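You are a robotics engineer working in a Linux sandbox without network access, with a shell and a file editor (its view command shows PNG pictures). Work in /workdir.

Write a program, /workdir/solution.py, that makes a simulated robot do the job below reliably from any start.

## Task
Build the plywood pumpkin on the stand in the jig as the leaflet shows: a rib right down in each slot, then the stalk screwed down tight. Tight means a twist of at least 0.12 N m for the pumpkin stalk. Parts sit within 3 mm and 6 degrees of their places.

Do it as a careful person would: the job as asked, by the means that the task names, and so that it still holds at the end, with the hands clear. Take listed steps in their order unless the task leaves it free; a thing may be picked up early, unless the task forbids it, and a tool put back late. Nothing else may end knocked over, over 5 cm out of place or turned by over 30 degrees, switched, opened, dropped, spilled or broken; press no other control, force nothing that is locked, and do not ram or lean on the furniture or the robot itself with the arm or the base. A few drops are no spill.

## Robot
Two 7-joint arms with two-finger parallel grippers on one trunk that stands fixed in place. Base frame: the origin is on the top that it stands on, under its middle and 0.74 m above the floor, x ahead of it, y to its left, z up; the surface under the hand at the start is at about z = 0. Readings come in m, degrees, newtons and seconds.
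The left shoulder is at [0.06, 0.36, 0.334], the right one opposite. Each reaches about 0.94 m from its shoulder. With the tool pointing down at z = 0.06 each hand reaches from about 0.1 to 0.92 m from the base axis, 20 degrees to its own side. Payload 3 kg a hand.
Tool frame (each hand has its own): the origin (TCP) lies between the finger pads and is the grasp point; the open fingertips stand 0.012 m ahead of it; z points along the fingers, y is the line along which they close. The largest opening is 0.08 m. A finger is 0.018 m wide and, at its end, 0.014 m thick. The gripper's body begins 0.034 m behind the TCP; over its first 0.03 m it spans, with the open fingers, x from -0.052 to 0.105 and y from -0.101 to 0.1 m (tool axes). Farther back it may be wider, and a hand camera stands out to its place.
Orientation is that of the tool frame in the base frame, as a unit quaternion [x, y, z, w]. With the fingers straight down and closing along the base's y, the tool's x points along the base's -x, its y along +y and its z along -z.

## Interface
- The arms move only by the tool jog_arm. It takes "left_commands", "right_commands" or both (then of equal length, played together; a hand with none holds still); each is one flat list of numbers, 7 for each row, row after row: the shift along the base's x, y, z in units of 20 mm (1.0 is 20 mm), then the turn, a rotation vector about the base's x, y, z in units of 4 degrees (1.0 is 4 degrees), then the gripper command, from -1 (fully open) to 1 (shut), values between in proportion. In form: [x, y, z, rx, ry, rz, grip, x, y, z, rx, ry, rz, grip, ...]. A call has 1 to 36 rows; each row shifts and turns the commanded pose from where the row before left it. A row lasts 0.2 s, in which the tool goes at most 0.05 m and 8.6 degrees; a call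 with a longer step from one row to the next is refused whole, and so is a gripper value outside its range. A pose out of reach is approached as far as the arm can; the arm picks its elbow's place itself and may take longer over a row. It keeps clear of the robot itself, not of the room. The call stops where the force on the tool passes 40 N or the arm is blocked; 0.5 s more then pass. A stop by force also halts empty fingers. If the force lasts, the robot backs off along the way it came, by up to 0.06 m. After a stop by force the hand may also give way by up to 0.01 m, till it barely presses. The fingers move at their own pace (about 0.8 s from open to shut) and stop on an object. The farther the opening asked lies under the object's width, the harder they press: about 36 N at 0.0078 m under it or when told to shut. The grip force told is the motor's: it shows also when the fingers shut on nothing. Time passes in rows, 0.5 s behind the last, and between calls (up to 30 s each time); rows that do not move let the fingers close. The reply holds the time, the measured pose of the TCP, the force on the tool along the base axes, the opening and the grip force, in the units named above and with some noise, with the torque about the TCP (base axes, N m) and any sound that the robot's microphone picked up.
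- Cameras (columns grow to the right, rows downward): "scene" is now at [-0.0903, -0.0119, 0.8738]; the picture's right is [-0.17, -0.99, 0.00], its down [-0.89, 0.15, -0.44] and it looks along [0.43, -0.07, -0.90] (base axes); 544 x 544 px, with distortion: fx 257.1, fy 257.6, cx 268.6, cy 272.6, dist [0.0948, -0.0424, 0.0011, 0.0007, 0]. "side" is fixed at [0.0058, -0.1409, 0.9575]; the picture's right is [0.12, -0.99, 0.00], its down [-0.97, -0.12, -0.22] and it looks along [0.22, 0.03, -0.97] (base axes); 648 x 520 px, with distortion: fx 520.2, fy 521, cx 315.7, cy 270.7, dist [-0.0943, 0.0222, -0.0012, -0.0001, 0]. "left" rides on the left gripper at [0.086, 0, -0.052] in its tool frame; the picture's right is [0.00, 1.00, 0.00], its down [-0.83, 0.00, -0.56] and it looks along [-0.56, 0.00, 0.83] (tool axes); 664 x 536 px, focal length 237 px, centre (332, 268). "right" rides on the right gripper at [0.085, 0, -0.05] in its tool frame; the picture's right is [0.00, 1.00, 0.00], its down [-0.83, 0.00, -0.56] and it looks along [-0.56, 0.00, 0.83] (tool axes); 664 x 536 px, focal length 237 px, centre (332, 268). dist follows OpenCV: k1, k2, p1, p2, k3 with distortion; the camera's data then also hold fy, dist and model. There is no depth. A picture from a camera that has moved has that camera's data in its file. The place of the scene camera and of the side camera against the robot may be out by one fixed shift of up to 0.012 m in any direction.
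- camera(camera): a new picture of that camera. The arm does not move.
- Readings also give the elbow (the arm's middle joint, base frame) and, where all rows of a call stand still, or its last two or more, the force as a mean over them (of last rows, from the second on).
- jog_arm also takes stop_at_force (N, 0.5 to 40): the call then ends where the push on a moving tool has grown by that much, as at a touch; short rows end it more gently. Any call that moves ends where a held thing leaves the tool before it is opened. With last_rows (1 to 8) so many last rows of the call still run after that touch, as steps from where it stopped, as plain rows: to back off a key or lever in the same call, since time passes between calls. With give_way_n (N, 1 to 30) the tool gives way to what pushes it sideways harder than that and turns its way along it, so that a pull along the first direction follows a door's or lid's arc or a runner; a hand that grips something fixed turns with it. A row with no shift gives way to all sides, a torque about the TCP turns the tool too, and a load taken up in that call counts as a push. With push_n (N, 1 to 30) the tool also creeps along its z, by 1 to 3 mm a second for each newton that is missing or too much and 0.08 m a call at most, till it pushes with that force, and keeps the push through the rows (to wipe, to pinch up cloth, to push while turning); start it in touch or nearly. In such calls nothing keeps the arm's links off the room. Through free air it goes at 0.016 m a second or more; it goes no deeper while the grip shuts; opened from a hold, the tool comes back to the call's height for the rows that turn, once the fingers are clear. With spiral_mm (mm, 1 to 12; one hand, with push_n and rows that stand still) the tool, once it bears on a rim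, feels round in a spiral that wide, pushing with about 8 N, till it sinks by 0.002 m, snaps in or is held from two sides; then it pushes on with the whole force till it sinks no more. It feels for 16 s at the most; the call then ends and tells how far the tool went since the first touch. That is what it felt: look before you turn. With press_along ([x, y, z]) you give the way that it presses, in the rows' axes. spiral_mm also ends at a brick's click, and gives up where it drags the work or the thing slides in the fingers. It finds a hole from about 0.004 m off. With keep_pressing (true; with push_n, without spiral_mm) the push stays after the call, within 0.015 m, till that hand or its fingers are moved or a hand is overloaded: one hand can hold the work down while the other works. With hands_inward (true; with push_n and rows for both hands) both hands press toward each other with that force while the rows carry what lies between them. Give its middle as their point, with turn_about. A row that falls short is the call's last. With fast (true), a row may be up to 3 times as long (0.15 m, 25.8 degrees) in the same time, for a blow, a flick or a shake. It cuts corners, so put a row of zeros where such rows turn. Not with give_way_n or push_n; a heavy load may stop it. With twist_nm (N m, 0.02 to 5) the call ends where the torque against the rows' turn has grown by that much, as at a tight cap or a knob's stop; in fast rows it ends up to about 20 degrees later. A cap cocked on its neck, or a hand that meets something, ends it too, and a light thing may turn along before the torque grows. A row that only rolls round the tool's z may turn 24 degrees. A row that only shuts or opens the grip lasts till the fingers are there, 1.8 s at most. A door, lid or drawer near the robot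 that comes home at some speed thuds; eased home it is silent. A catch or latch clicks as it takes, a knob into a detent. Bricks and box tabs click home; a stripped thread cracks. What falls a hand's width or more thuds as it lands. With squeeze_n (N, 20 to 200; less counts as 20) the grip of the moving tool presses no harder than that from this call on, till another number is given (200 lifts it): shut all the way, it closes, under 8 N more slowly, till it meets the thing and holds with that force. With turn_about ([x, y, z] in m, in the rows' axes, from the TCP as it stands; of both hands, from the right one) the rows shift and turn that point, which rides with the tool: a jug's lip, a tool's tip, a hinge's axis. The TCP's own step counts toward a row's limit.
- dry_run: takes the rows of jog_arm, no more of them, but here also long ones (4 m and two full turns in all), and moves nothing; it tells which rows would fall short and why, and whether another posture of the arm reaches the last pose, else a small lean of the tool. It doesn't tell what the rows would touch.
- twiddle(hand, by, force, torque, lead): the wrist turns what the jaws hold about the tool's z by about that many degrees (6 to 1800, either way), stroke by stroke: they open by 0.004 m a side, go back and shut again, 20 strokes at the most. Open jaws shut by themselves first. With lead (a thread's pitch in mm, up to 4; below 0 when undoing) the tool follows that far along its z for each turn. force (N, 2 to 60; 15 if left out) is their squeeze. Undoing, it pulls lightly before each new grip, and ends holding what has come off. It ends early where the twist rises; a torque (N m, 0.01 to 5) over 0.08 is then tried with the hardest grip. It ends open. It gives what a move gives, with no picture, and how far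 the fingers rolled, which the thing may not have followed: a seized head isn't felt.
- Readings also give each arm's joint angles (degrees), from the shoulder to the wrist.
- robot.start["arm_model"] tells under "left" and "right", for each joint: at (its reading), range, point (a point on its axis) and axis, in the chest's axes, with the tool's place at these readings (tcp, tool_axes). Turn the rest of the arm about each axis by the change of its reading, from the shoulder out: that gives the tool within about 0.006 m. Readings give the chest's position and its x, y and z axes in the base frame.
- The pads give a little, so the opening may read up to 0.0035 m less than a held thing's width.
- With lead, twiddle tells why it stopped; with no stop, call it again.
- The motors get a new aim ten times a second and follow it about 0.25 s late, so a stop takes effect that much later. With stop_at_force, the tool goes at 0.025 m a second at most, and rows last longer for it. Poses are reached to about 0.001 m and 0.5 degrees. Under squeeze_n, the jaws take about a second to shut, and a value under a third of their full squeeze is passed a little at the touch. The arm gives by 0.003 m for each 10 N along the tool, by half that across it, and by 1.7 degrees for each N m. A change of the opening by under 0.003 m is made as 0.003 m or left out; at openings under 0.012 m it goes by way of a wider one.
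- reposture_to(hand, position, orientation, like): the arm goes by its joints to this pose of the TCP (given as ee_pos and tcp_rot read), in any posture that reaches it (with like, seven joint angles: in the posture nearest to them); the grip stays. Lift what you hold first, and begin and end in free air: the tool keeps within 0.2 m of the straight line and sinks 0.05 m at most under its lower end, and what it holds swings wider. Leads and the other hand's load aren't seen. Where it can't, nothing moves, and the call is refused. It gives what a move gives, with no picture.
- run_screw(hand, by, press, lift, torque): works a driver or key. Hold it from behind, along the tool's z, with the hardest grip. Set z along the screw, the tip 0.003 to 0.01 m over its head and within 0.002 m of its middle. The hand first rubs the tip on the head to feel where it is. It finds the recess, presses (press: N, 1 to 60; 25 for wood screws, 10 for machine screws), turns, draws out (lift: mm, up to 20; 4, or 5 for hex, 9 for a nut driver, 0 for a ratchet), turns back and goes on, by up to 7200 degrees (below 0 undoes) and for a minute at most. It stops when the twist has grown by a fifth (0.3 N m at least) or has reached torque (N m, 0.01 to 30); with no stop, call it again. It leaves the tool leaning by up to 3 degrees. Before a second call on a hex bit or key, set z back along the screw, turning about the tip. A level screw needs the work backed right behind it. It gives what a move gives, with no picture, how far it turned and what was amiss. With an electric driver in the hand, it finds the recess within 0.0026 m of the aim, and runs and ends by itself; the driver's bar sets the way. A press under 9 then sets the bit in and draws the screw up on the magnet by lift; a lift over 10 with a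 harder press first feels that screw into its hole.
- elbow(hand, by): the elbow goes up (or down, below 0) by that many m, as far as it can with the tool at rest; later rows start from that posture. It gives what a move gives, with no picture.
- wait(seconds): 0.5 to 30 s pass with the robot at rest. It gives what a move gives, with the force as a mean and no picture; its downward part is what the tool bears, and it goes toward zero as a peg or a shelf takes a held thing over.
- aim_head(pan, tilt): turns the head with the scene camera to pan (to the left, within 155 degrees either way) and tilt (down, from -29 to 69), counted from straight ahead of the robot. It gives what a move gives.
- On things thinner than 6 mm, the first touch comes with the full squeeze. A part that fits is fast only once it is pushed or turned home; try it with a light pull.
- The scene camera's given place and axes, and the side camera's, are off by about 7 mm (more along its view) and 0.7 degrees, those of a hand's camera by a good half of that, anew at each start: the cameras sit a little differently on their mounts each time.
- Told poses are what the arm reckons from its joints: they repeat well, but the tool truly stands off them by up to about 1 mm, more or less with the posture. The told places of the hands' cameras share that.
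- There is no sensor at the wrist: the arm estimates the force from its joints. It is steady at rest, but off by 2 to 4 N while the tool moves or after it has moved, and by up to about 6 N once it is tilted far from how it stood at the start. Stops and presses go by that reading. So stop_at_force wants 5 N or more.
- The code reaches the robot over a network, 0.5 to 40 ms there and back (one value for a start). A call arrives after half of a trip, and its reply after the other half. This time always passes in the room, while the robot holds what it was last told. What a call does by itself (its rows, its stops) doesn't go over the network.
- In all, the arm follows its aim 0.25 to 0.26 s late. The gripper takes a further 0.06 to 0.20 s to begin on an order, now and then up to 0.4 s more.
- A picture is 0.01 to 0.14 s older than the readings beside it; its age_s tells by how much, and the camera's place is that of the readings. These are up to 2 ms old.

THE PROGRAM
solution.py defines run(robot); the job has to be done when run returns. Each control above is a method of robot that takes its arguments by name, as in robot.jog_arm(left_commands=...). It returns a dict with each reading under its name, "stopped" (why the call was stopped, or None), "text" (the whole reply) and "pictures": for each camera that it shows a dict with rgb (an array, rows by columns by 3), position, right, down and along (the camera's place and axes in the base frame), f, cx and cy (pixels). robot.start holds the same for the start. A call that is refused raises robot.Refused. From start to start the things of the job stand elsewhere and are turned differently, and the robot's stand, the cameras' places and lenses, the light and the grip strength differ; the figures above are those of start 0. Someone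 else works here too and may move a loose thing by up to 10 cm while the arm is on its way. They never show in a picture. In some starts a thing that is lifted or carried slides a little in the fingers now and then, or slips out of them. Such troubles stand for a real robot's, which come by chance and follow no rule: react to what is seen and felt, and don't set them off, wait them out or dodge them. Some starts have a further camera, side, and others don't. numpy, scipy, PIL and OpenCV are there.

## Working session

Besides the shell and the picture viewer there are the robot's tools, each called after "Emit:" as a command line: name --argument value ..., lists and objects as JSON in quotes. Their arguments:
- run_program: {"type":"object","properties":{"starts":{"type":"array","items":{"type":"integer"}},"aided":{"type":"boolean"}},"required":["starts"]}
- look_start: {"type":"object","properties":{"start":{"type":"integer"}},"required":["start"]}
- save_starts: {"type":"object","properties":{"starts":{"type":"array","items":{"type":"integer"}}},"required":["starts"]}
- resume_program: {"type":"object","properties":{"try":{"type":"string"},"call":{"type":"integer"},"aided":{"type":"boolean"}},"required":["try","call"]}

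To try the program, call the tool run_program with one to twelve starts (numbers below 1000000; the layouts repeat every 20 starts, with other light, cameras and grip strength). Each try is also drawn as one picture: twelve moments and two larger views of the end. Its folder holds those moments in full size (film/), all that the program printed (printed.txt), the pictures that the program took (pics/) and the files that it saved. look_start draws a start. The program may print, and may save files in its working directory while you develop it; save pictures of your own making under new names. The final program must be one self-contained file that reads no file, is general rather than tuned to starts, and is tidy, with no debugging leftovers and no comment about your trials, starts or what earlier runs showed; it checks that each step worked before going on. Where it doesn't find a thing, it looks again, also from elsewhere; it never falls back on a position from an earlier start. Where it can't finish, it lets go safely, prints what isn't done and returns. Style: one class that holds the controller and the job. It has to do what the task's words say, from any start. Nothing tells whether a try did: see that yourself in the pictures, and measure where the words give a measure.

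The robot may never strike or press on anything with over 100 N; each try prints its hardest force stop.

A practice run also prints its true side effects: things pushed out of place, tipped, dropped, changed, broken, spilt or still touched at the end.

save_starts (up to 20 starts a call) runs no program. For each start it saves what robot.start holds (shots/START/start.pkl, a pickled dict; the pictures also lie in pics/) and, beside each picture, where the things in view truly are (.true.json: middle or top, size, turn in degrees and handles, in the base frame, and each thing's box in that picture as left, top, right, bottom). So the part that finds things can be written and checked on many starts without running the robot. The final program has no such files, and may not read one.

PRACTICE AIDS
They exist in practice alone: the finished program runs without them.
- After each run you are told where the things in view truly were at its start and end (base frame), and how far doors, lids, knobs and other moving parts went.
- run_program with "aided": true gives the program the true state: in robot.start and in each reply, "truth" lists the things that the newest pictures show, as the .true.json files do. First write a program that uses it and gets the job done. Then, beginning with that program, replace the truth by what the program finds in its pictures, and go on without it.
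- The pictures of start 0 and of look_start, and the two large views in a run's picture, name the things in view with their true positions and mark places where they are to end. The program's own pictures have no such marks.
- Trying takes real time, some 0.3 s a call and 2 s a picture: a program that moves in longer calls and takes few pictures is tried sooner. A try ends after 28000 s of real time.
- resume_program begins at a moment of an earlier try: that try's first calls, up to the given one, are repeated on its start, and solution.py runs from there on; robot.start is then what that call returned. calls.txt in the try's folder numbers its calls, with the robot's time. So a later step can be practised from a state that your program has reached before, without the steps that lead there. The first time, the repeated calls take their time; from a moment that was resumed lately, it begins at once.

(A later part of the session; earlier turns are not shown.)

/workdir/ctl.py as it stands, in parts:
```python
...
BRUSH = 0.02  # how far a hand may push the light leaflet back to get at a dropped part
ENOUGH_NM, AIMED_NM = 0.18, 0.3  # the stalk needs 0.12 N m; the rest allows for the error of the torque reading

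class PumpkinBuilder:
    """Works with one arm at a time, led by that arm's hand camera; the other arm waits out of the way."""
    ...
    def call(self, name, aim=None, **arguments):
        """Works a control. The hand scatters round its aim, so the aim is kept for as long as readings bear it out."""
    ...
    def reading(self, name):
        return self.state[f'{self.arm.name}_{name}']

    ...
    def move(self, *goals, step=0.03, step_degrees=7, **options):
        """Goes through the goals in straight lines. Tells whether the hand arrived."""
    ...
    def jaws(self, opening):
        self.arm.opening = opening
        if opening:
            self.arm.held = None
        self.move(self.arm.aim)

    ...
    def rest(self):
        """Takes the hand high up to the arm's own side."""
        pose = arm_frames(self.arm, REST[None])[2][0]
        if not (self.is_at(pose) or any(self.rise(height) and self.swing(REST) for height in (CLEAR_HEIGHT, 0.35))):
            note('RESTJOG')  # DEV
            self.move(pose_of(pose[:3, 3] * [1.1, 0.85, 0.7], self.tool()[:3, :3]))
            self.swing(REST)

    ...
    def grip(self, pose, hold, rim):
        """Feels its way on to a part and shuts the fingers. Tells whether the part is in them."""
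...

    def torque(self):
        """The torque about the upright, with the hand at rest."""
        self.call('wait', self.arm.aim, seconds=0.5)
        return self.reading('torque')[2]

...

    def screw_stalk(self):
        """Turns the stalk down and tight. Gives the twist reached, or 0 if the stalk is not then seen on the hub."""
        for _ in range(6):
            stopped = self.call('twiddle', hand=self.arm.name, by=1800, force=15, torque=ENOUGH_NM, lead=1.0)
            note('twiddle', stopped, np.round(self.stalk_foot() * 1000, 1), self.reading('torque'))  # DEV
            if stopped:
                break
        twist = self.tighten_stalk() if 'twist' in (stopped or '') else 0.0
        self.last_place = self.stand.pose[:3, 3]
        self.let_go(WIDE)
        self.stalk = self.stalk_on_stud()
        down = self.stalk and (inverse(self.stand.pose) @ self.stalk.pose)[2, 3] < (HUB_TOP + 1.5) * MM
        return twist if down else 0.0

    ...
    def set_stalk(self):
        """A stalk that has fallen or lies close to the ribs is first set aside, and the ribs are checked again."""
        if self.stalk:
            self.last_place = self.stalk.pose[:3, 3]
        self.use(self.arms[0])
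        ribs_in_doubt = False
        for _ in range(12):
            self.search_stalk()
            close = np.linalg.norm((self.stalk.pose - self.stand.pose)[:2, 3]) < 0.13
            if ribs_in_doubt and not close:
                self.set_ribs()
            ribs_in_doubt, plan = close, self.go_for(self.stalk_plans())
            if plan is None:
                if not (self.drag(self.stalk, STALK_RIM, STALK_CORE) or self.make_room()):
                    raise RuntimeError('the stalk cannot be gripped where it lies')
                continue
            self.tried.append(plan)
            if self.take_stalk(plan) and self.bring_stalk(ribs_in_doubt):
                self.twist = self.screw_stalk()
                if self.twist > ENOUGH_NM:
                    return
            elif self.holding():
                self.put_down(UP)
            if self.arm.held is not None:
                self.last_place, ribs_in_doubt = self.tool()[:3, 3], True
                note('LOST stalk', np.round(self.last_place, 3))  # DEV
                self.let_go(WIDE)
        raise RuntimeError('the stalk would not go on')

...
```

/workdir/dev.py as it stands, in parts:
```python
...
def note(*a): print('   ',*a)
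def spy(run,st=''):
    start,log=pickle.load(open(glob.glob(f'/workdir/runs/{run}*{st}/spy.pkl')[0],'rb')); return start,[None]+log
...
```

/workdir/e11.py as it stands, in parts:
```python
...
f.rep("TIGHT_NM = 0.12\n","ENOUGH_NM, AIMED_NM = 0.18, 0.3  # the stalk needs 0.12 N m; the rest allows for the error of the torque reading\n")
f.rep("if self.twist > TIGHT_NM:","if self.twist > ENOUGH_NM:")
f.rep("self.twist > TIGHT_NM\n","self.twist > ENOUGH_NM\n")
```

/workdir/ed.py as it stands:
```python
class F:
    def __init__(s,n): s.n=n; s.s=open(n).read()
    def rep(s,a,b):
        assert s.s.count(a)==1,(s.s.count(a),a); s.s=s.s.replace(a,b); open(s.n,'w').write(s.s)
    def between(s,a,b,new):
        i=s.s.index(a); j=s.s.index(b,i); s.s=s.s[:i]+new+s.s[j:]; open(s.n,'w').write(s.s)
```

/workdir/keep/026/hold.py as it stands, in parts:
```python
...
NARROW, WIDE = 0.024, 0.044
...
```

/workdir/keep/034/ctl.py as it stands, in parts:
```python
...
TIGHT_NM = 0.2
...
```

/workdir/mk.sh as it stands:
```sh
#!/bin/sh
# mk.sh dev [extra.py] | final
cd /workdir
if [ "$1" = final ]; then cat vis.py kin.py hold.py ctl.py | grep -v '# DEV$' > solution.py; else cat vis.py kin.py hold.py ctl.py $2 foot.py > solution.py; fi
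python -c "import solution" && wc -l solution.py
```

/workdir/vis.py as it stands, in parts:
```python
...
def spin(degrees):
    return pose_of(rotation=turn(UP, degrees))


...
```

Emit:
resume_program --try "054_start239" --call 402 --aided true

```text
start 239: the program ran to its end; ended at 759 s after 136 calls; force stops 0; side effects: none; picture: runs/055_start239/film.png
truly, at the start (base frame, m): pumpkin rib middle [0.3, 0.001, 0.067], turned 90.0 degrees; pumpkin rib middle [0.365, 0.001, 0.067], turned 90.0 degrees; pumpkin rib middle [0.43, 0.001, 0.067], turned 90.0 degrees; pumpkin rib middle [0.3, -0.371, 0.067], turned -90.0 degrees; pumpkin rib middle [0.365, -0.371, 0.067], turned -90.0 degrees; pumpkin rib middle [0.43, -0.371, 0.067], turned -90.0 degrees; pumpkin stalk middle [0.136, -0.257, 0.021], turned 167.0 degrees; pumpkin leaflet middle [0.585, -0.246, 0.133], turned -82.0 degrees; slotted oak stand middle [0.365, -0.185, 0.064], turned -90.0 degrees; bow-tie wedge middle [0.395, 0.15, 0.007], turned -20.0 degrees; bow-tie wedge middle [0.325, 0.15, 0.007], turned -120.0 degrees; grooved frame rail middle [0.36, 0.22, 0.011], turned 0.0 degrees
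truly, at the end (base frame, m): pumpkin rib middle [0.322, -0.159, 0.067], turned 149.0 degrees; pumpkin rib middle [0.366, -0.135, 0.067], turned 89.0 degrees; pumpkin rib middle [0.409, -0.161, 0.067], turned 29.0 degrees; pumpkin rib middle [0.321, -0.209, 0.067], turned -151.0 degrees; pumpkin rib middle [0.364, -0.235, 0.067], turned -91.0 degrees; pumpkin rib middle [0.408, -0.211, 0.067], turned -31.0 degrees; pumpkin stalk middle [0.365, -0.185, 0.139], turned 118.0 degrees; slotted oak stand middle [0.365, -0.185, 0.064], turned -91.0 degrees; pumpkin leaflet middle [0.585, -0.246, 0.133], turned -82.0 degrees; bow-tie wedge middle [0.395, 0.15, 0.007], turned -20.0 degrees; bow-tie wedge middle [0.325, 0.15, 0.007], turned -120.0 degrees; grooved frame rail middle [0.36, 0.22, 0.011], turned 0.0 degrees
20.9 stalk 128.0 stand -89.0 
0 hand -7.7 Tz -0.08 sd 0.01 w 0.0229 g 21.2 stalk 127.0 stand -90.0 
1 hand -8.7 Tz -0.07 sd 0.01 w 0.0229 g 21.6 stalk 126.0 stand -90.0 
2 hand -9.6 Tz -0.08 sd 0.01 w 0.0229 g 20.8 stalk 126.0 stand -91.0 
3 hand -10.6 Tz -0.06 sd 0.01 w 0.0229 g 21.2 stalk 125.0 stand -91.0 
4 hand -11.9 Tz -0.05 sd 0.02 w 0.0229 g 20.9 stalk 124.0 stand -91.0 
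5 hand -12.7 Tz -0.12 sd 0.01 w 0.0229 g 21.3 stalk 123.0 stand -91.0 
6 hand -13.7 Tz -0.11 sd 0.03 w 0.0229 g 21.1 stalk 122.0 stand -91.0 
7 hand -14.8 Tz -0.06 sd 0.02 w 0.0229 g 21.5 stalk 121.0 stand -91.0 
8 hand -15.6 Tz 0.02 sd 0.01 w 0.0229 g 21.3 stalk 121.0 stand -91.0 
9 hand -16.9 Tz -0.02 sd 0.02 w 0.0229 g 20.8 stalk 120.0 stand -91.0 
10 hand -18.6 Tz 0.14 sd 0.03 w 0.0229 g 21.1 stalk 118.0 stand -91.0 
11 hand -20.5 Tz 0.34 sd 0.06 w 0.0232 g 21.8 stalk 118.0 stand -91.0 
12 hand -22.7 Tz 0.31 sd 0.05 w 0.0232 g 21.5 stalk 118.0 stand -91.0 
13 hand -24.6 Tz 0.26 sd 0.05 w 0.0232 g 21.1 stalk 118.0 stand -91.0 
14 hand -26.9 Tz 0.09 sd 0.05 w 0.0236 g 20.8 stalk 118.0 stand -91.0 
15 hand -28.7 Tz 0.06 sd 0.05 w 0.0236 g 21.1 stalk 118.0 stand -91.0 
16 hand -30.7 Tz 0.11 sd 0.05 w 0.0236 g 21.0 stalk 118.0 stand -91.0 
17 hand -32.6 Tz 0.11 sd 0.05 w 0.0236 g 20.8 stalk 118.0 stand -91.0 
18 hand -34.7 Tz -0.01 sd 0.04 w 0.0236 g 20.8 stalk 118.0 stand -91.0 
19 hand -36.6 Tz 0.09 sd 0.04 w 0.0236 g 21.1 stalk 118.0 stand -91.0 
20 hand -38.7 Tz 0.12 sd 0.03 w 0.0232 g 21.1 stalk 118.0 stand -91.0 
21 hand -40.9 Tz 0.05 sd 0.05 w 0.0232 g 21.6 stalk 118.0 stand -91.0 
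open hand -40.9 Tz -0.05 sd 0.00 w 0.0443 g 0.1 stalk 118.0 stand -91.0 
t: 758.7
left_ee_pos: [0.3868, 0.3602, 0.7631]
left_tcp_rot: [0.0, 1.0, 0.001, 0.001]
left_contact_force: [0.6, 0.4, 2.3]
left_mean force: [0.49, 0.39, 2.28]
left_torque: [-0.2, 0.12, -0.12]
left_gripper_width: 0.0437
left_grip_force: 0.1
left_joint angles: [-1.1, -15.3, 0.7, 65.4, 0.1, 129.7, -0.3]
left_elbow: [0.0559, 0.359, 0.661]
right_ee_pos: [0.3655, -0.1854, 0.1483]
right_tcp_rot: [0.349, 0.937, 0.001, -0.002]
right_contact_force: [0.6, -0.4, -1.8]
right_mean force: [0.59, -0.42, -1.78]
right_torque: [-0.03, 0.25, -0.05]
right_gripper_width: 0.0443
right_grip_force: 0.1
right_joint angles: [-8.7, -15.2, 43.5, 164.0, 22.5, 29.1, 54.7]
right_elbow: [0.044, -0.3, 0.6549]
chest position: [-0.0001, -0.0001, 0.3339]
chest axes: [[1.0, 0.0, 0.0], [0.0, 1.0, 0.0], [0.0, 0.0, 1.0]]
head pan, tilt: [-23.5, 55.3]
-0.3081  pecks 0
```

```bash
cd /workdir && head -3 runs/055_start239/printed.txt; cat > t66.py <<'E'
from dev import *
for r in sorted(glob.glob('runs/050_*')+glob.glob('runs/041_*')):
    s,L=spy(r[5:8],r.split('_')[1])
    k=max(i for i in range(1,len(L)) if L[i][0]=='twiddle'); h=L[k][1]['hand']
    W=[L[i][2] for i in range(k,len(L)) if L[i][0]=='wait']
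    y=lambda r:next((t['yaw'] for t in r.get('truth',[]) if 'stalk' in t['name']),None)
    print(r[5:],'g',W[0][h+'_grip_force'],'tw',round(L[k][2][h+'_torque'][2],2),y(L[k][2]),'|',' '.join('%.2f'%w[h+'_torque'][2] for w in W),'|',y(W[0]),y(W[-1]),'w',W[0][h+'_gripper_width'],W[-2][h+'_gripper_width'])
E
python t66.py
```

```text
open hand -7.2 Tz -0.21 sd 0.00 w 0.0369 g 0.1 stalk 128.0 stand -89.0 
shut hand -7.2 Tz -0.24 sd 0.01 w 0.0229 g 20.9 stalk 128.0 stand -89.0 
0 hand -7.7 Tz -0.08 sd 0.01 w 0.0229 g 21.2 stalk 127.0 stand -90.0 
041_start112 g 32.7 tw -0.03 -98.0 | -0.08 0.17 0.13 0.20 0.50 0.01 0.09 0.46 0.57 0.55 0.57 0.51 0.51 0.54 | -98.0 -101.0 w 0.0227 0.0232
041_start113 g 26.2 tw -0.1 -171.0 | -0.14 -0.05 0.13 0.36 -0.08 -0.03 0.35 0.33 0.30 0.31 0.30 0.38 0.44 | -171.0 -173.0 w 0.0228 0.0233
041_start114 g 34.0 tw 0.07 -98.0 | 0.13 0.07 0.27 0.66 0.09 0.13 0.60 0.67 0.64 0.66 0.56 0.57 0.58 | -98.0 -100.0 w 0.0231 0.0234
041_start115 g 25.2 tw 0.06 -67.0 | 0.02 0.22 0.22 0.34 0.06 0.10 0.43 0.52 0.44 0.39 0.41 0.34 0.38 | -67.0 -69.0 w 0.0227 0.0234
041_start116 g 21.2 tw 0.08 -74.0 | 0.11 0.23 0.45 0.04 0.09 0.41 0.38 0.32 0.31 0.29 0.28 0.33 | -74.0 -75.0 w 0.0229 0.0233
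041_start119 g 37.4 tw 0.07 -166.0 | 0.01 0.08 0.04 0.09 0.35 0.02 0.08 0.51 0.69 0.66 0.67 0.63 0.68 0.67 | -166.0 -169.0 w 0.0227 0.0234
050_start1004 g 33.9 tw 0.0 None | -0.02 0.07 0.11 0.09 0.10 0.17 0.17 0.23 0.25 0.36 0.02 | None None w 0.0236 0.0236
050_start1013 g 41.2 tw -0.03 None | -0.06 -0.09 0.09 0.12 0.09 0.17 0.19 0.09 0.10 0.11 0.09 0.03 0.17 0.25 -0.09 | None None w 0.0236 0.0232
050_start1020 g 36.8 tw 0.23 None | 0.26 0.31 0.30 0.31 0.32 0.40 0.55 0.71 0.22 | None None w 0.0234 0.0234
050_start1038 g 28.1 tw -0.28 None | -0.29 -0.16 -0.16 -0.14 -0.15 -0.13 -0.09 -0.01 0.03 -0.26 | None None w 0.0237 0.0237
050_start1049 g 39.6 tw -0.05 None | -0.08 -0.08 0.12 0.14 0.19 0.43 0.00 | None None w 0.0229 0.0229
050_start1053 g 33.0 tw -0.13 None | -0.17 -0.16 0.01 0.04 0.07 0.08 0.06 0.18 -0.11 | None None w 0.0229 0.0229
050_start1054 g 30.6 tw 0.04 None | 0.11 0.19 0.22 0.44 0.13 | None None w 0.0231 0.0231
050_start1055 g 36.2 tw 0.15 None | 0.16 0.27 0.27 0.32 0.23 0.23 0.22 0.38 0.41 0.53 0.00 | None None w 0.0234 0.0234
050_start1069 g 26.2 tw -0.21 None | -0.20 -0.11 -0.10 -0.09 -0.09 -0.04 0.02 -0.01 0.00 0.00 -0.04 0.05 0.09 0.05 0.14 -0.12 | None None w 0.0236 0.0235
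050_start1085 g 28.0 tw -0.04 None | -0.09 -0.11 0.08 0.13 0.08 0.08 0.19 0.44 -0.03 | None None w 0.0227 0.0227
050_start1087 g 38.0 tw 0.07 None | 0.06 0.19 0.22 0.20 0.24 0.27 0.50 0.04 | None None w 0.0228 0.0228
050_start127 g 22.0 tw 0.03 None | 0.06 0.14 0.13 0.13 0.17 0.20 0.24 0.32 0.30 0.30 0.29 0.28 0.29 0.22 0.30 0.26 0.22 0.25 0.24 0.20 0.20 -0.03 | None None w 0.0234 0.0236
```

```bash
cd /workdir
cat > t67.py <<'E'
from dev import *
for r in sorted(glob.glob('runs/050_*'))[:8]+['runs/055_start239']:
    s,L=spy(r[5:8],r.split('_')[1])
    T=[i for i in range(1,len(L)) if L[i][0]=='twiddle']; h=L[T[-1]][1]['hand'] if T else 'right'
    D=[L[i][2][h+'_torque'][2]-L[i+1][2][h+'_torque'][2] for i in range(T[-1] if T else 1,len(L)-1) if L[i][0]=='jog_arm' and L[i+1][0]=='wait']
    print(r[5:],h,'q7',[L[i][2][h+'_joint angles'][6] for i in ([T[0]-2]+T if T else [])],'jog-wait',np.round(D,2)[:24])
print([j['range'] for j in s['arm_model']['left']['joints']] if 'joints' in s['arm_model']['left'] else s['arm_model']['left'].keys())
E
python t67.py
```

```text
050_start1004 left q7 [-107.8, -198.9, -196.7, -95.5] jog-wait [0.04 0.03 0.04 0.07 0.02 0.03 0.04 0.06 0.25 0.1  0.  ]
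050_start1013 left q7 [-108.7, -198.5, -196.1, -98.0] jog-wait [0.03 0.02 0.04 0.03 0.07 0.08 0.07 0.06 0.07 0.08 0.05 0.08 0.09 0.1  0.  ]
050_start1020 left q7 [-107.5, -198.2, -196.2, -93.8] jog-wait [-0.02  0.03  0.05  0.04  0.02  0.02  0.05  0.05 -0.01]
050_start1038 left q7 [-107.5, -198.5, -100.5, -101.4] jog-wait [0.01 0.02 0.05 0.04 0.05 0.01 0.03 0.03 0.07 0.01]
050_start1049 left q7 [-106.4, -197.5, -196.7, -93.9] jog-wait [ 0.    0.01  0.03  0.   -0.02  0.1   0.  ]
050_start1053 left q7 [-107.9, -198.3, -195.6, -95.0] jog-wait [ 0.02 -0.01 -0.01  0.02 -0.01  0.02  0.03  0.    0.01]
050_start1054 left q7 [-106.4, -197.8, -196.9, -91.6] jog-wait [-0.03  0.02  0.04  0.05  0.  ]
050_start1055 left q7 [-107.4, -198.4, -196.2, -93.5] jog-wait [-0.01  0.02  0.02  0.01  0.02  0.04  0.06  0.07  0.09  0.09  0.  ]
055_start239 right q7 [] jog-wait [ 0.01  0.02 -0.02  0.01  0.05  0.01  0.05  0.    0.02  0.02  0.06  0.03  0.06  0.07  0.04  0.06  0.04  0.06  0.07  0.08  0.07  0.06  0.08 -0.01]
dict_keys(['at', 'range', 'point', 'axis', 'slides', 'tcp', 'tool_axes'])
```

```bash
cd /workdir && cat > e21.py <<'E'
from ed import F
c=F('ctl.py')
c.rep("ENOUGH_NM, AIMED_NM = 0.18, 0.3  # the stalk needs 0.12 N m; the rest allows for the error of the torque reading",
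      "SNUG_NM, TIGHT_NM = 0.18, 0.26  # the stalk needs 0.12 N m; the rest allows for the error of the torque reading")
c.between("    def torque(self):","    def screw_stalk(self):",'''    def roll_on(self):
        """Rolls the hand on by half a degree. Gives the torque about the upright once the hand is at rest."""
        self.move(self.arm.aim @ spin(0.5))
        self.call('wait', self.arm.aim, seconds=0.5)
        note('roll', self.reading('torque')[2], self.reading('gripper_width'), [t['yaw'] for t in self.state.get('truth', []) if 'stalk' in t['name']])  # DEV
        return self.reading('torque')[2]

    def tighten_stalk(self):
        """Turns the stalk on, bit by bit, in the hardest grip. Gives the twist, as a mean over the last three bits."""
        idle = np.mean([self.roll_on() for _ in range(9)][3:])  # the reading's zero goes with the way the wrist turns
        self.jaws(0)
        note('idle', round(idle, 2), self.reading('grip_force'))  # DEV
        twists = [0.0] * 3
        while len(twists) < 120 and np.mean(twists[-3:]) <= TIGHT_NM:
            twists.append(self.roll_on() - idle)
        note('tight', np.round(twists[3:], 2))  # DEV
        'truth' in self.state and [self.roll_on() for _ in range(12)]  # DEV
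        return np.mean(twists[-3:])

''')
c.rep("torque=ENOUGH_NM, lead","torque=SNUG_NM, lead")
c.rep("if self.twist > ENOUGH_NM:","if self.twist > TIGHT_NM:")
c.rep("self.twist > ENOUGH_NM\n","self.twist > TIGHT_NM\n")
E
python e21.py; grep -n "ENOUGH\|AIMED" ctl.py
cat > x.py <<'E'

def run(robot):
    b = PumpkinBuilder(robot); b.arm = b.arms[1]
    b.arm.opening = b.reading('gripper_width')
    print(b.tighten_stalk()); b.jaws(WIDE)
E
./mk.sh dev x.py
cat > tw.sh <<'E'
#!/bin/sh
for r in runs/$1*; do echo "== $r"; grep -E '^    (roll|idle|tight)' $r/trace.txt | awk '$1=="roll"{gsub(/[][]/,"",$4); printf "%s/%s ", $2, ($4==p?"":$4+0); p=$4} $1=="idle"{printf "\n  idle %s grip %s: ",$2,$3} $1=="tight"{printf "\n  ACCEPT; on: "}'; echo; done
E
chmod +x tw.sh
```

```text
2270 solution.py
```

Emit:
resume_program --try "054_start239" --call 402 --aided true

```text
start 239: the program ran to its end; ended at 676 s after 58 calls; force stops 0; side effects: none; picture: runs/056_start239/film.png
truly, at the start (base frame, m): pumpkin rib middle [0.3, 0.001, 0.067], turned 90.0 degrees; pumpkin rib middle [0.365, 0.001, 0.067], turned 90.0 degrees; pumpkin rib middle [0.43, 0.001, 0.067], turned 90.0 degrees; pumpkin rib middle [0.3, -0.371, 0.067], turned -90.0 degrees; pumpkin rib middle [0.365, -0.371, 0.067], turned -90.0 degrees; pumpkin rib middle [0.43, -0.371, 0.067], turned -90.0 degrees; pumpkin stalk middle [0.136, -0.257, 0.021], turned 167.0 degrees; pumpkin leaflet middle [0.585, -0.246, 0.133], turned -82.0 degrees; slotted oak stand middle [0.365, -0.185, 0.064], turned -90.0 degrees; bow-tie wedge middle [0.395, 0.15, 0.007], turned -20.0 degrees; bow-tie wedge middle [0.325, 0.15, 0.007], turned -120.0 degrees; grooved frame rail middle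 [0.36, 0.22, 0.011], turned 0.0 degrees
truly, at the end (base frame, m): pumpkin rib middle [0.322, -0.159, 0.067], turned 149.0 degrees; pumpkin rib middle [0.366, -0.135, 0.067], turned 90.0 degrees; pumpkin rib middle [0.409, -0.161, 0.067], turned 29.0 degrees; pumpkin rib middle [0.321, -0.209, 0.067], turned -151.0 degrees; pumpkin rib middle [0.364, -0.235, 0.067], turned -91.0 degrees; pumpkin rib middle [0.408, -0.211, 0.067], turned -31.0 degrees; pumpkin stalk middle [0.365, -0.185, 0.139], turned 120.0 degrees; slotted oak stand middle [0.365, -0.185, 0.064], turned -91.0 degrees; pumpkin leaflet middle [0.585, -0.246, 0.133], turned -82.0 degrees; bow-tie wedge middle [0.395, 0.15, 0.007], turned -20.0 degrees; bow-tie wedge middle [0.325, 0.15, 0.007], turned -120.0 degrees; grooved frame rail middle [0.36, 0.22, 0.011], turned 0.0 degrees
0.265
-0.3081  pecks 0
```

```bash
cd /workdir && ./tw.sh 056
```

```text
== runs/056_start239
-0.2/128 -0.18/ -0.14/ -0.1/ -0.09/ -0.09/ -0.08/ -0.09/ -0.06/ 
  idle -0.08 grip 20.7: 0.05/127 0.08/ 0.06/ 0.11/126 0.16/ 0.18/125 0.2/ 
  ACCEPT; on: 0.19/ 0.2/124 0.17/ 0.21/ 0.11/123 0.1/ 0.04/122 0.05/ -0.02/121 -0.01/ 0.0/ 0.01/120 
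```

```bash
cd /workdir
cat > x.py <<'E'

def run(robot):
    b = PumpkinBuilder(robot); b.arm = b.arms[1]
    b.arm.opening = b.reading('gripper_width')
    def tq():
        b.call('wait', b.arm.aim, seconds=0.5); return b.reading('torque')[2]
    for k in range(26):
        b.jaws(0); s = tq()
        for _ in range(2 if k < 16 else 6): b.move(b.arm.aim @ spin(0.5))
        l = tq(); w = b.reading('gripper_width'); y = [t['yaw'] for t in b.state['truth'] if 'stalk' in t['name'] or 'stand' in t['name']]
        b.jaws(0.034); r = tq()
        note('X', k, 'shut %.2f loaded %.2f open %.2f  DIFF %.2f' % (s, l, r, l - r), w, y)
E
./mk.sh dev x.py
```

```text
2277 solution.py
```

Emit:
resume_program --try "054_start239" --call 402 --aided true

```text
start 239: the program ran to its end; ended at 832 s after 222 calls; force stops 0; side effects: none; picture: runs/057_start239/film.png
truly, at the start (base frame, m): pumpkin rib middle [0.3, 0.001, 0.067], turned 90.0 degrees; pumpkin rib middle [0.365, 0.001, 0.067], turned 90.0 degrees; pumpkin rib middle [0.43, 0.001, 0.067], turned 90.0 degrees; pumpkin rib middle [0.3, -0.371, 0.067], turned -90.0 degrees; pumpkin rib middle [0.365, -0.371, 0.067], turned -90.0 degrees; pumpkin rib middle [0.43, -0.371, 0.067], turned -90.0 degrees; pumpkin stalk middle [0.136, -0.257, 0.021], turned 167.0 degrees; pumpkin leaflet middle [0.585, -0.246, 0.133], turned -82.0 degrees; slotted oak stand middle [0.365, -0.185, 0.064], turned -90.0 degrees; bow-tie wedge middle [0.395, 0.15, 0.007], turned -20.0 degrees; bow-tie wedge middle [0.325, 0.15, 0.007], turned -120.0 degrees; grooved frame rail middle [0.36, 0.22, 0.011], turned 0.0 degrees
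truly, at the end (base frame, m): pumpkin rib middle [0.322, -0.159, 0.067], turned 149.0 degrees; pumpkin rib middle [0.366, -0.135, 0.067], turned 89.0 degrees; pumpkin rib middle [0.409, -0.161, 0.067], turned 29.0 degrees; pumpkin rib middle [0.321, -0.209, 0.067], turned -151.0 degrees; pumpkin rib middle [0.364, -0.235, 0.067], turned -91.0 degrees; pumpkin rib middle [0.408, -0.211, 0.067], turned -31.0 degrees; pumpkin stalk middle [0.365, -0.185, 0.139], turned 118.0 degrees; slotted oak stand middle [0.365, -0.185, 0.064], turned -91.0 degrees; pumpkin leaflet middle [0.585, -0.246, 0.133], turned -82.0 degrees; bow-tie wedge middle [0.395, 0.15, 0.007], turned -20.0 degrees; bow-tie wedge middle [0.325, 0.15, 0.007], turned -120.0 degrees; grooved frame rail middle [0.36, 0.22, 0.011], turned 0.0 degrees
-0.3081 X X X X X X X X X X X X X X X X X X X X X X X X X X pecks 0
```

```bash
cd /workdir && grep '^    X' runs/057_start239/trace.txt
```

```text
    X 0 shut -0.23 loaded -0.09 open -0.24  DIFF 0.15 0.0229 [127.0, -89.0]
    X 1 shut -0.20 loaded -0.09 open -0.21  DIFF 0.12 0.0229 [127.0, -90.0]
    X 2 shut -0.18 loaded -0.09 open -0.21  DIFF 0.12 0.0229 [126.0, -90.0]
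    X 3 shut -0.17 loaded -0.06 open -0.21  DIFF 0.15 0.0229 [126.0, -91.0]
    X 4 shut -0.17 loaded -0.03 open -0.23  DIFF 0.20 0.0229 [125.0, -91.0]
    X 5 shut -0.19 loaded -0.11 open -0.26  DIFF 0.15 0.0229 [124.0, -91.0]
    X 6 shut -0.23 loaded -0.12 open -0.28  DIFF 0.16 0.0229 [123.0, -91.0]
    X 7 shut -0.25 loaded -0.21 open -0.36  DIFF 0.15 0.0229 [122.0, -91.0]
    X 8 shut -0.33 loaded -0.14 open -0.23  DIFF 0.09 0.0229 [122.0, -91.0]
    X 9 shut -0.19 loaded -0.09 open -0.24  DIFF 0.15 0.0229 [121.0, -91.0]
    X 10 shut -0.21 loaded -0.05 open -0.25  DIFF 0.20 0.0232 [120.0, -91.0]
    X 11 shut -0.22 loaded 0.00 open -0.15  DIFF 0.15 0.0232 [120.0, -91.0]
    X 12 shut -0.12 loaded 0.07 open -0.12  DIFF 0.19 0.0232 [119.0, -91.0]
    X 13 shut -0.09 loaded 0.10 open -0.10  DIFF 0.20 0.0232 [118.0, -91.0]
    X 14 shut -0.06 loaded 0.23 open -0.07  DIFF 0.30 0.0232 [118.0, -91.0]
    X 15 shut -0.04 loaded 0.24 open -0.09  DIFF 0.33 0.0232 [118.0, -91.0]
    X 16 shut -0.05 loaded 0.28 open -0.15  DIFF 0.43 0.0232 [118.0, -91.0]
    X 17 shut -0.05 loaded 0.17 open -0.18  DIFF 0.35 0.0236 [118.0, -91.0]
    X 18 shut 0.07 loaded 0.29 open -0.15  DIFF 0.44 0.0236 [118.0, -91.0]
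    X 19 shut -0.13 loaded 0.11 open -0.09  DIFF 0.20 0.0236 [118.0, -91.0]
    X 20 shut -0.12 loaded 0.13 open -0.08  DIFF 0.21 0.0236 [118.0, -91.0]
    X 21 shut -0.11 loaded 0.07 open -0.10  DIFF 0.17 0.0232 [118.0, -91.0]
    X 22 shut -0.11 loaded 0.11 open -0.01  DIFF 0.12 0.0232 [118.0, -91.0]
    X 23 shut -0.06 loaded 0.15 open -0.02  DIFF 0.17 0.0229 [118.0, -91.0]
    X 24 shut 0.03 loaded 0.35 open -0.02  DIFF 0.37 0.0229 [118.0, -91.0]
    X 25 shut 0.03 loaded 0.26 open -0.08  DIFF 0.34 0.0232 [118.0, -91.0]
```

```bash
cd /workdir && ls && diff keep/053/ctl.py ctl.py; cat x.py; cat mk.sh
```

```text
armerr.pkl
ba.py
cache_054_start239.pkl
col.pkl
col2.pkl
cov.py
cov0.pkl
cov1.pkl
cov2.py
cov3.py
cov4.py
ctl.py
d0.npy
dev.py
drop.py
e1.py
e10.py
e11.py
e12.py
e13.py
e14.py
e15.py
e16.py
e17.py
e2.py
e20.py
e21.py
e3.py
e4.py
e5.py
e6.py
e7.py
e8.py
e9.py
ed.py
ex1.py
ex2.py
ex3.py
ex4.py
ex5.py
ex6.py
ex7.py
ex8.py
ex8b.py
ex9.py
foot.py
geo.py
h203.pkl
h203.py
hfin.py
hold.py
keep
kin.py
lib0.py
lost0.pkl
lost1.pkl
mk.sh
mkex8.py
o0.txt
o1.txt
old_ctl1.py
old_ctl2.py
old_vis2.py
par.sh
pics
r1.py
r2.py
r3.py
r52.npy
refine.py
res.py
runs
shapes.py
shots
show.py
sk.pkl
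solution.py
start0
t1.py
t10.py
t11.py
t12.py
t13.py
t14.py
t15.py
t16.py
t17.py
t18.py
t19.py
t2.py
t20.py
t21.py
t22.py
t23.py
t24.py
t25.py
t26.py
t27.py
t28.py
t29.py
t3.py
t30.py
t31.py
t32.py
t33.py
t34.py
t35.py
t36.py
t37.py
t38.py
t39.py
t4.py
t40.py
t41.py
t42.py
t43.py
t44.py
t45.py
t46.py
t47.py
t48.py
t49.py
t5.py
t50.py
t51.py
t52.py
t53.py
t54.py
t55.py
t56.py
t57.py
t58.py
t59.py
t6.py
t60.py
t61.py
t62.py
t63.py
t64.py
t65.py
t66.py
t67.py
t7.py
t8.py
t9.py
th.npy
tq.sh
tr.sh
tr2.sh
tw.sh
unused.py
v
vis.py
why.py
x.py
18c18
< ENOUGH_NM, AIMED_NM = 0.18, 0.3  # the stalk needs 0.12 N m; the rest allows for the error of the torque reading
---
> SNUG_NM, TIGHT_NM = 0.18, 0.26  # the stalk needs 0.12 N m; the rest allows for the error of the torque reading
1098,1099c1098,1100
<     def torque(self):
<         """The torque about the upright, with the hand at rest."""
---
>     def roll_on(self):
>         """Rolls the hand on by half a degree. Gives the torque about the upright once the hand is at rest."""
>         self.move(self.arm.aim @ spin(0.5))
1100a1102
>         note('roll', self.reading('torque')[2], self.reading('gripper_width'), [t['yaw'] for t in self.state.get('truth', []) if 'stalk' in t['name']])  # DEV
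1104c1106,1107
<         """Turns the stalk on, bit by bit, in the hardest grip. Gives the twist that goes as the fingers open."""
---
>         """Turns the stalk on, bit by bit, in the hardest grip. Gives the twist, as a mean over the last three bits."""
>         idle = np.mean([self.roll_on() for _ in range(9)][3:])  # the reading's zero goes with the way the wrist turns
1106,1114c1109,1115
<         slack = loaded = self.torque()
<         for _ in range(20):
<             self.move(self.arm.aim @ spin(0.5))
<             loaded = self.torque()
<             note('twist', round(loaded - slack, 2))  # DEV
<             if loaded - slack > AIMED_NM:
<                 break
<         self.jaws(WIDE)
<         return loaded - self.torque()
---
>         note('idle', round(idle, 2), self.reading('grip_force'))  # DEV
>         twists = [0.0] * 3
>         while len(twists) < 120 and np.mean(twists[-3:]) <= TIGHT_NM:
>             twists.append(self.roll_on() - idle)
>         note('tight', np.round(twists[3:], 2))  # DEV
>         'truth' in self.state and [self.roll_on() for _ in range(12)]  # DEV
>         return np.mean(twists[-3:])
1119c1120
<             stopped = self.call('twiddle', hand=self.arm.name, by=1800, force=15, torque=ENOUGH_NM, lead=1.0)
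---
>             stopped = self.call('twiddle', hand=self.arm.name, by=1800, force=15, torque=SNUG_NM, lead=1.0)
1157c1158
<                 if self.twist > ENOUGH_NM:
---
>                 if self.twist > TIGHT_NM:
1186c1187
<         missing, tight = len(SLOT_HEADINGS) - len(self.seated), self.twist > ENOUGH_NM
---
>         missing, tight = len(SLOT_HEADINGS) - len(self.seated), self.twist > TIGHT_NM

def run(robot):
    b = PumpkinBuilder(robot); b.arm = b.arms[1]
    b.arm.opening = b.reading('gripper_width')
    def tq():
        b.call('wait', b.arm.aim, seconds=0.5); return b.reading('torque')[2]
    for k in range(26):
        b.jaws(0); s = tq()
        for _ in range(2 if k < 16 else 6): b.move(b.arm.aim @ spin(0.5))
        l = tq(); w = b.reading('gripper_width'); y = [t['yaw'] for t in b.state['truth'] if 'stalk' in t['name'] or 'stand' in t['name']]
        b.jaws(0.034); r = tq()
        note('X', k, 'shut %.2f loaded %.2f open %.2f  DIFF %.2f' % (s, l, r, l - r), w, y)
#!/bin/sh
# mk.sh dev [extra.py] | final
cd /workdir
if [ "$1" = final ]; then cat vis.py kin.py hold.py ctl.py | grep -v '# DEV$' > solution.py; else cat vis.py kin.py hold.py ctl.py $2 foot.py > solution.py; fi
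python -c "import solution" && wc -l solution.py
```

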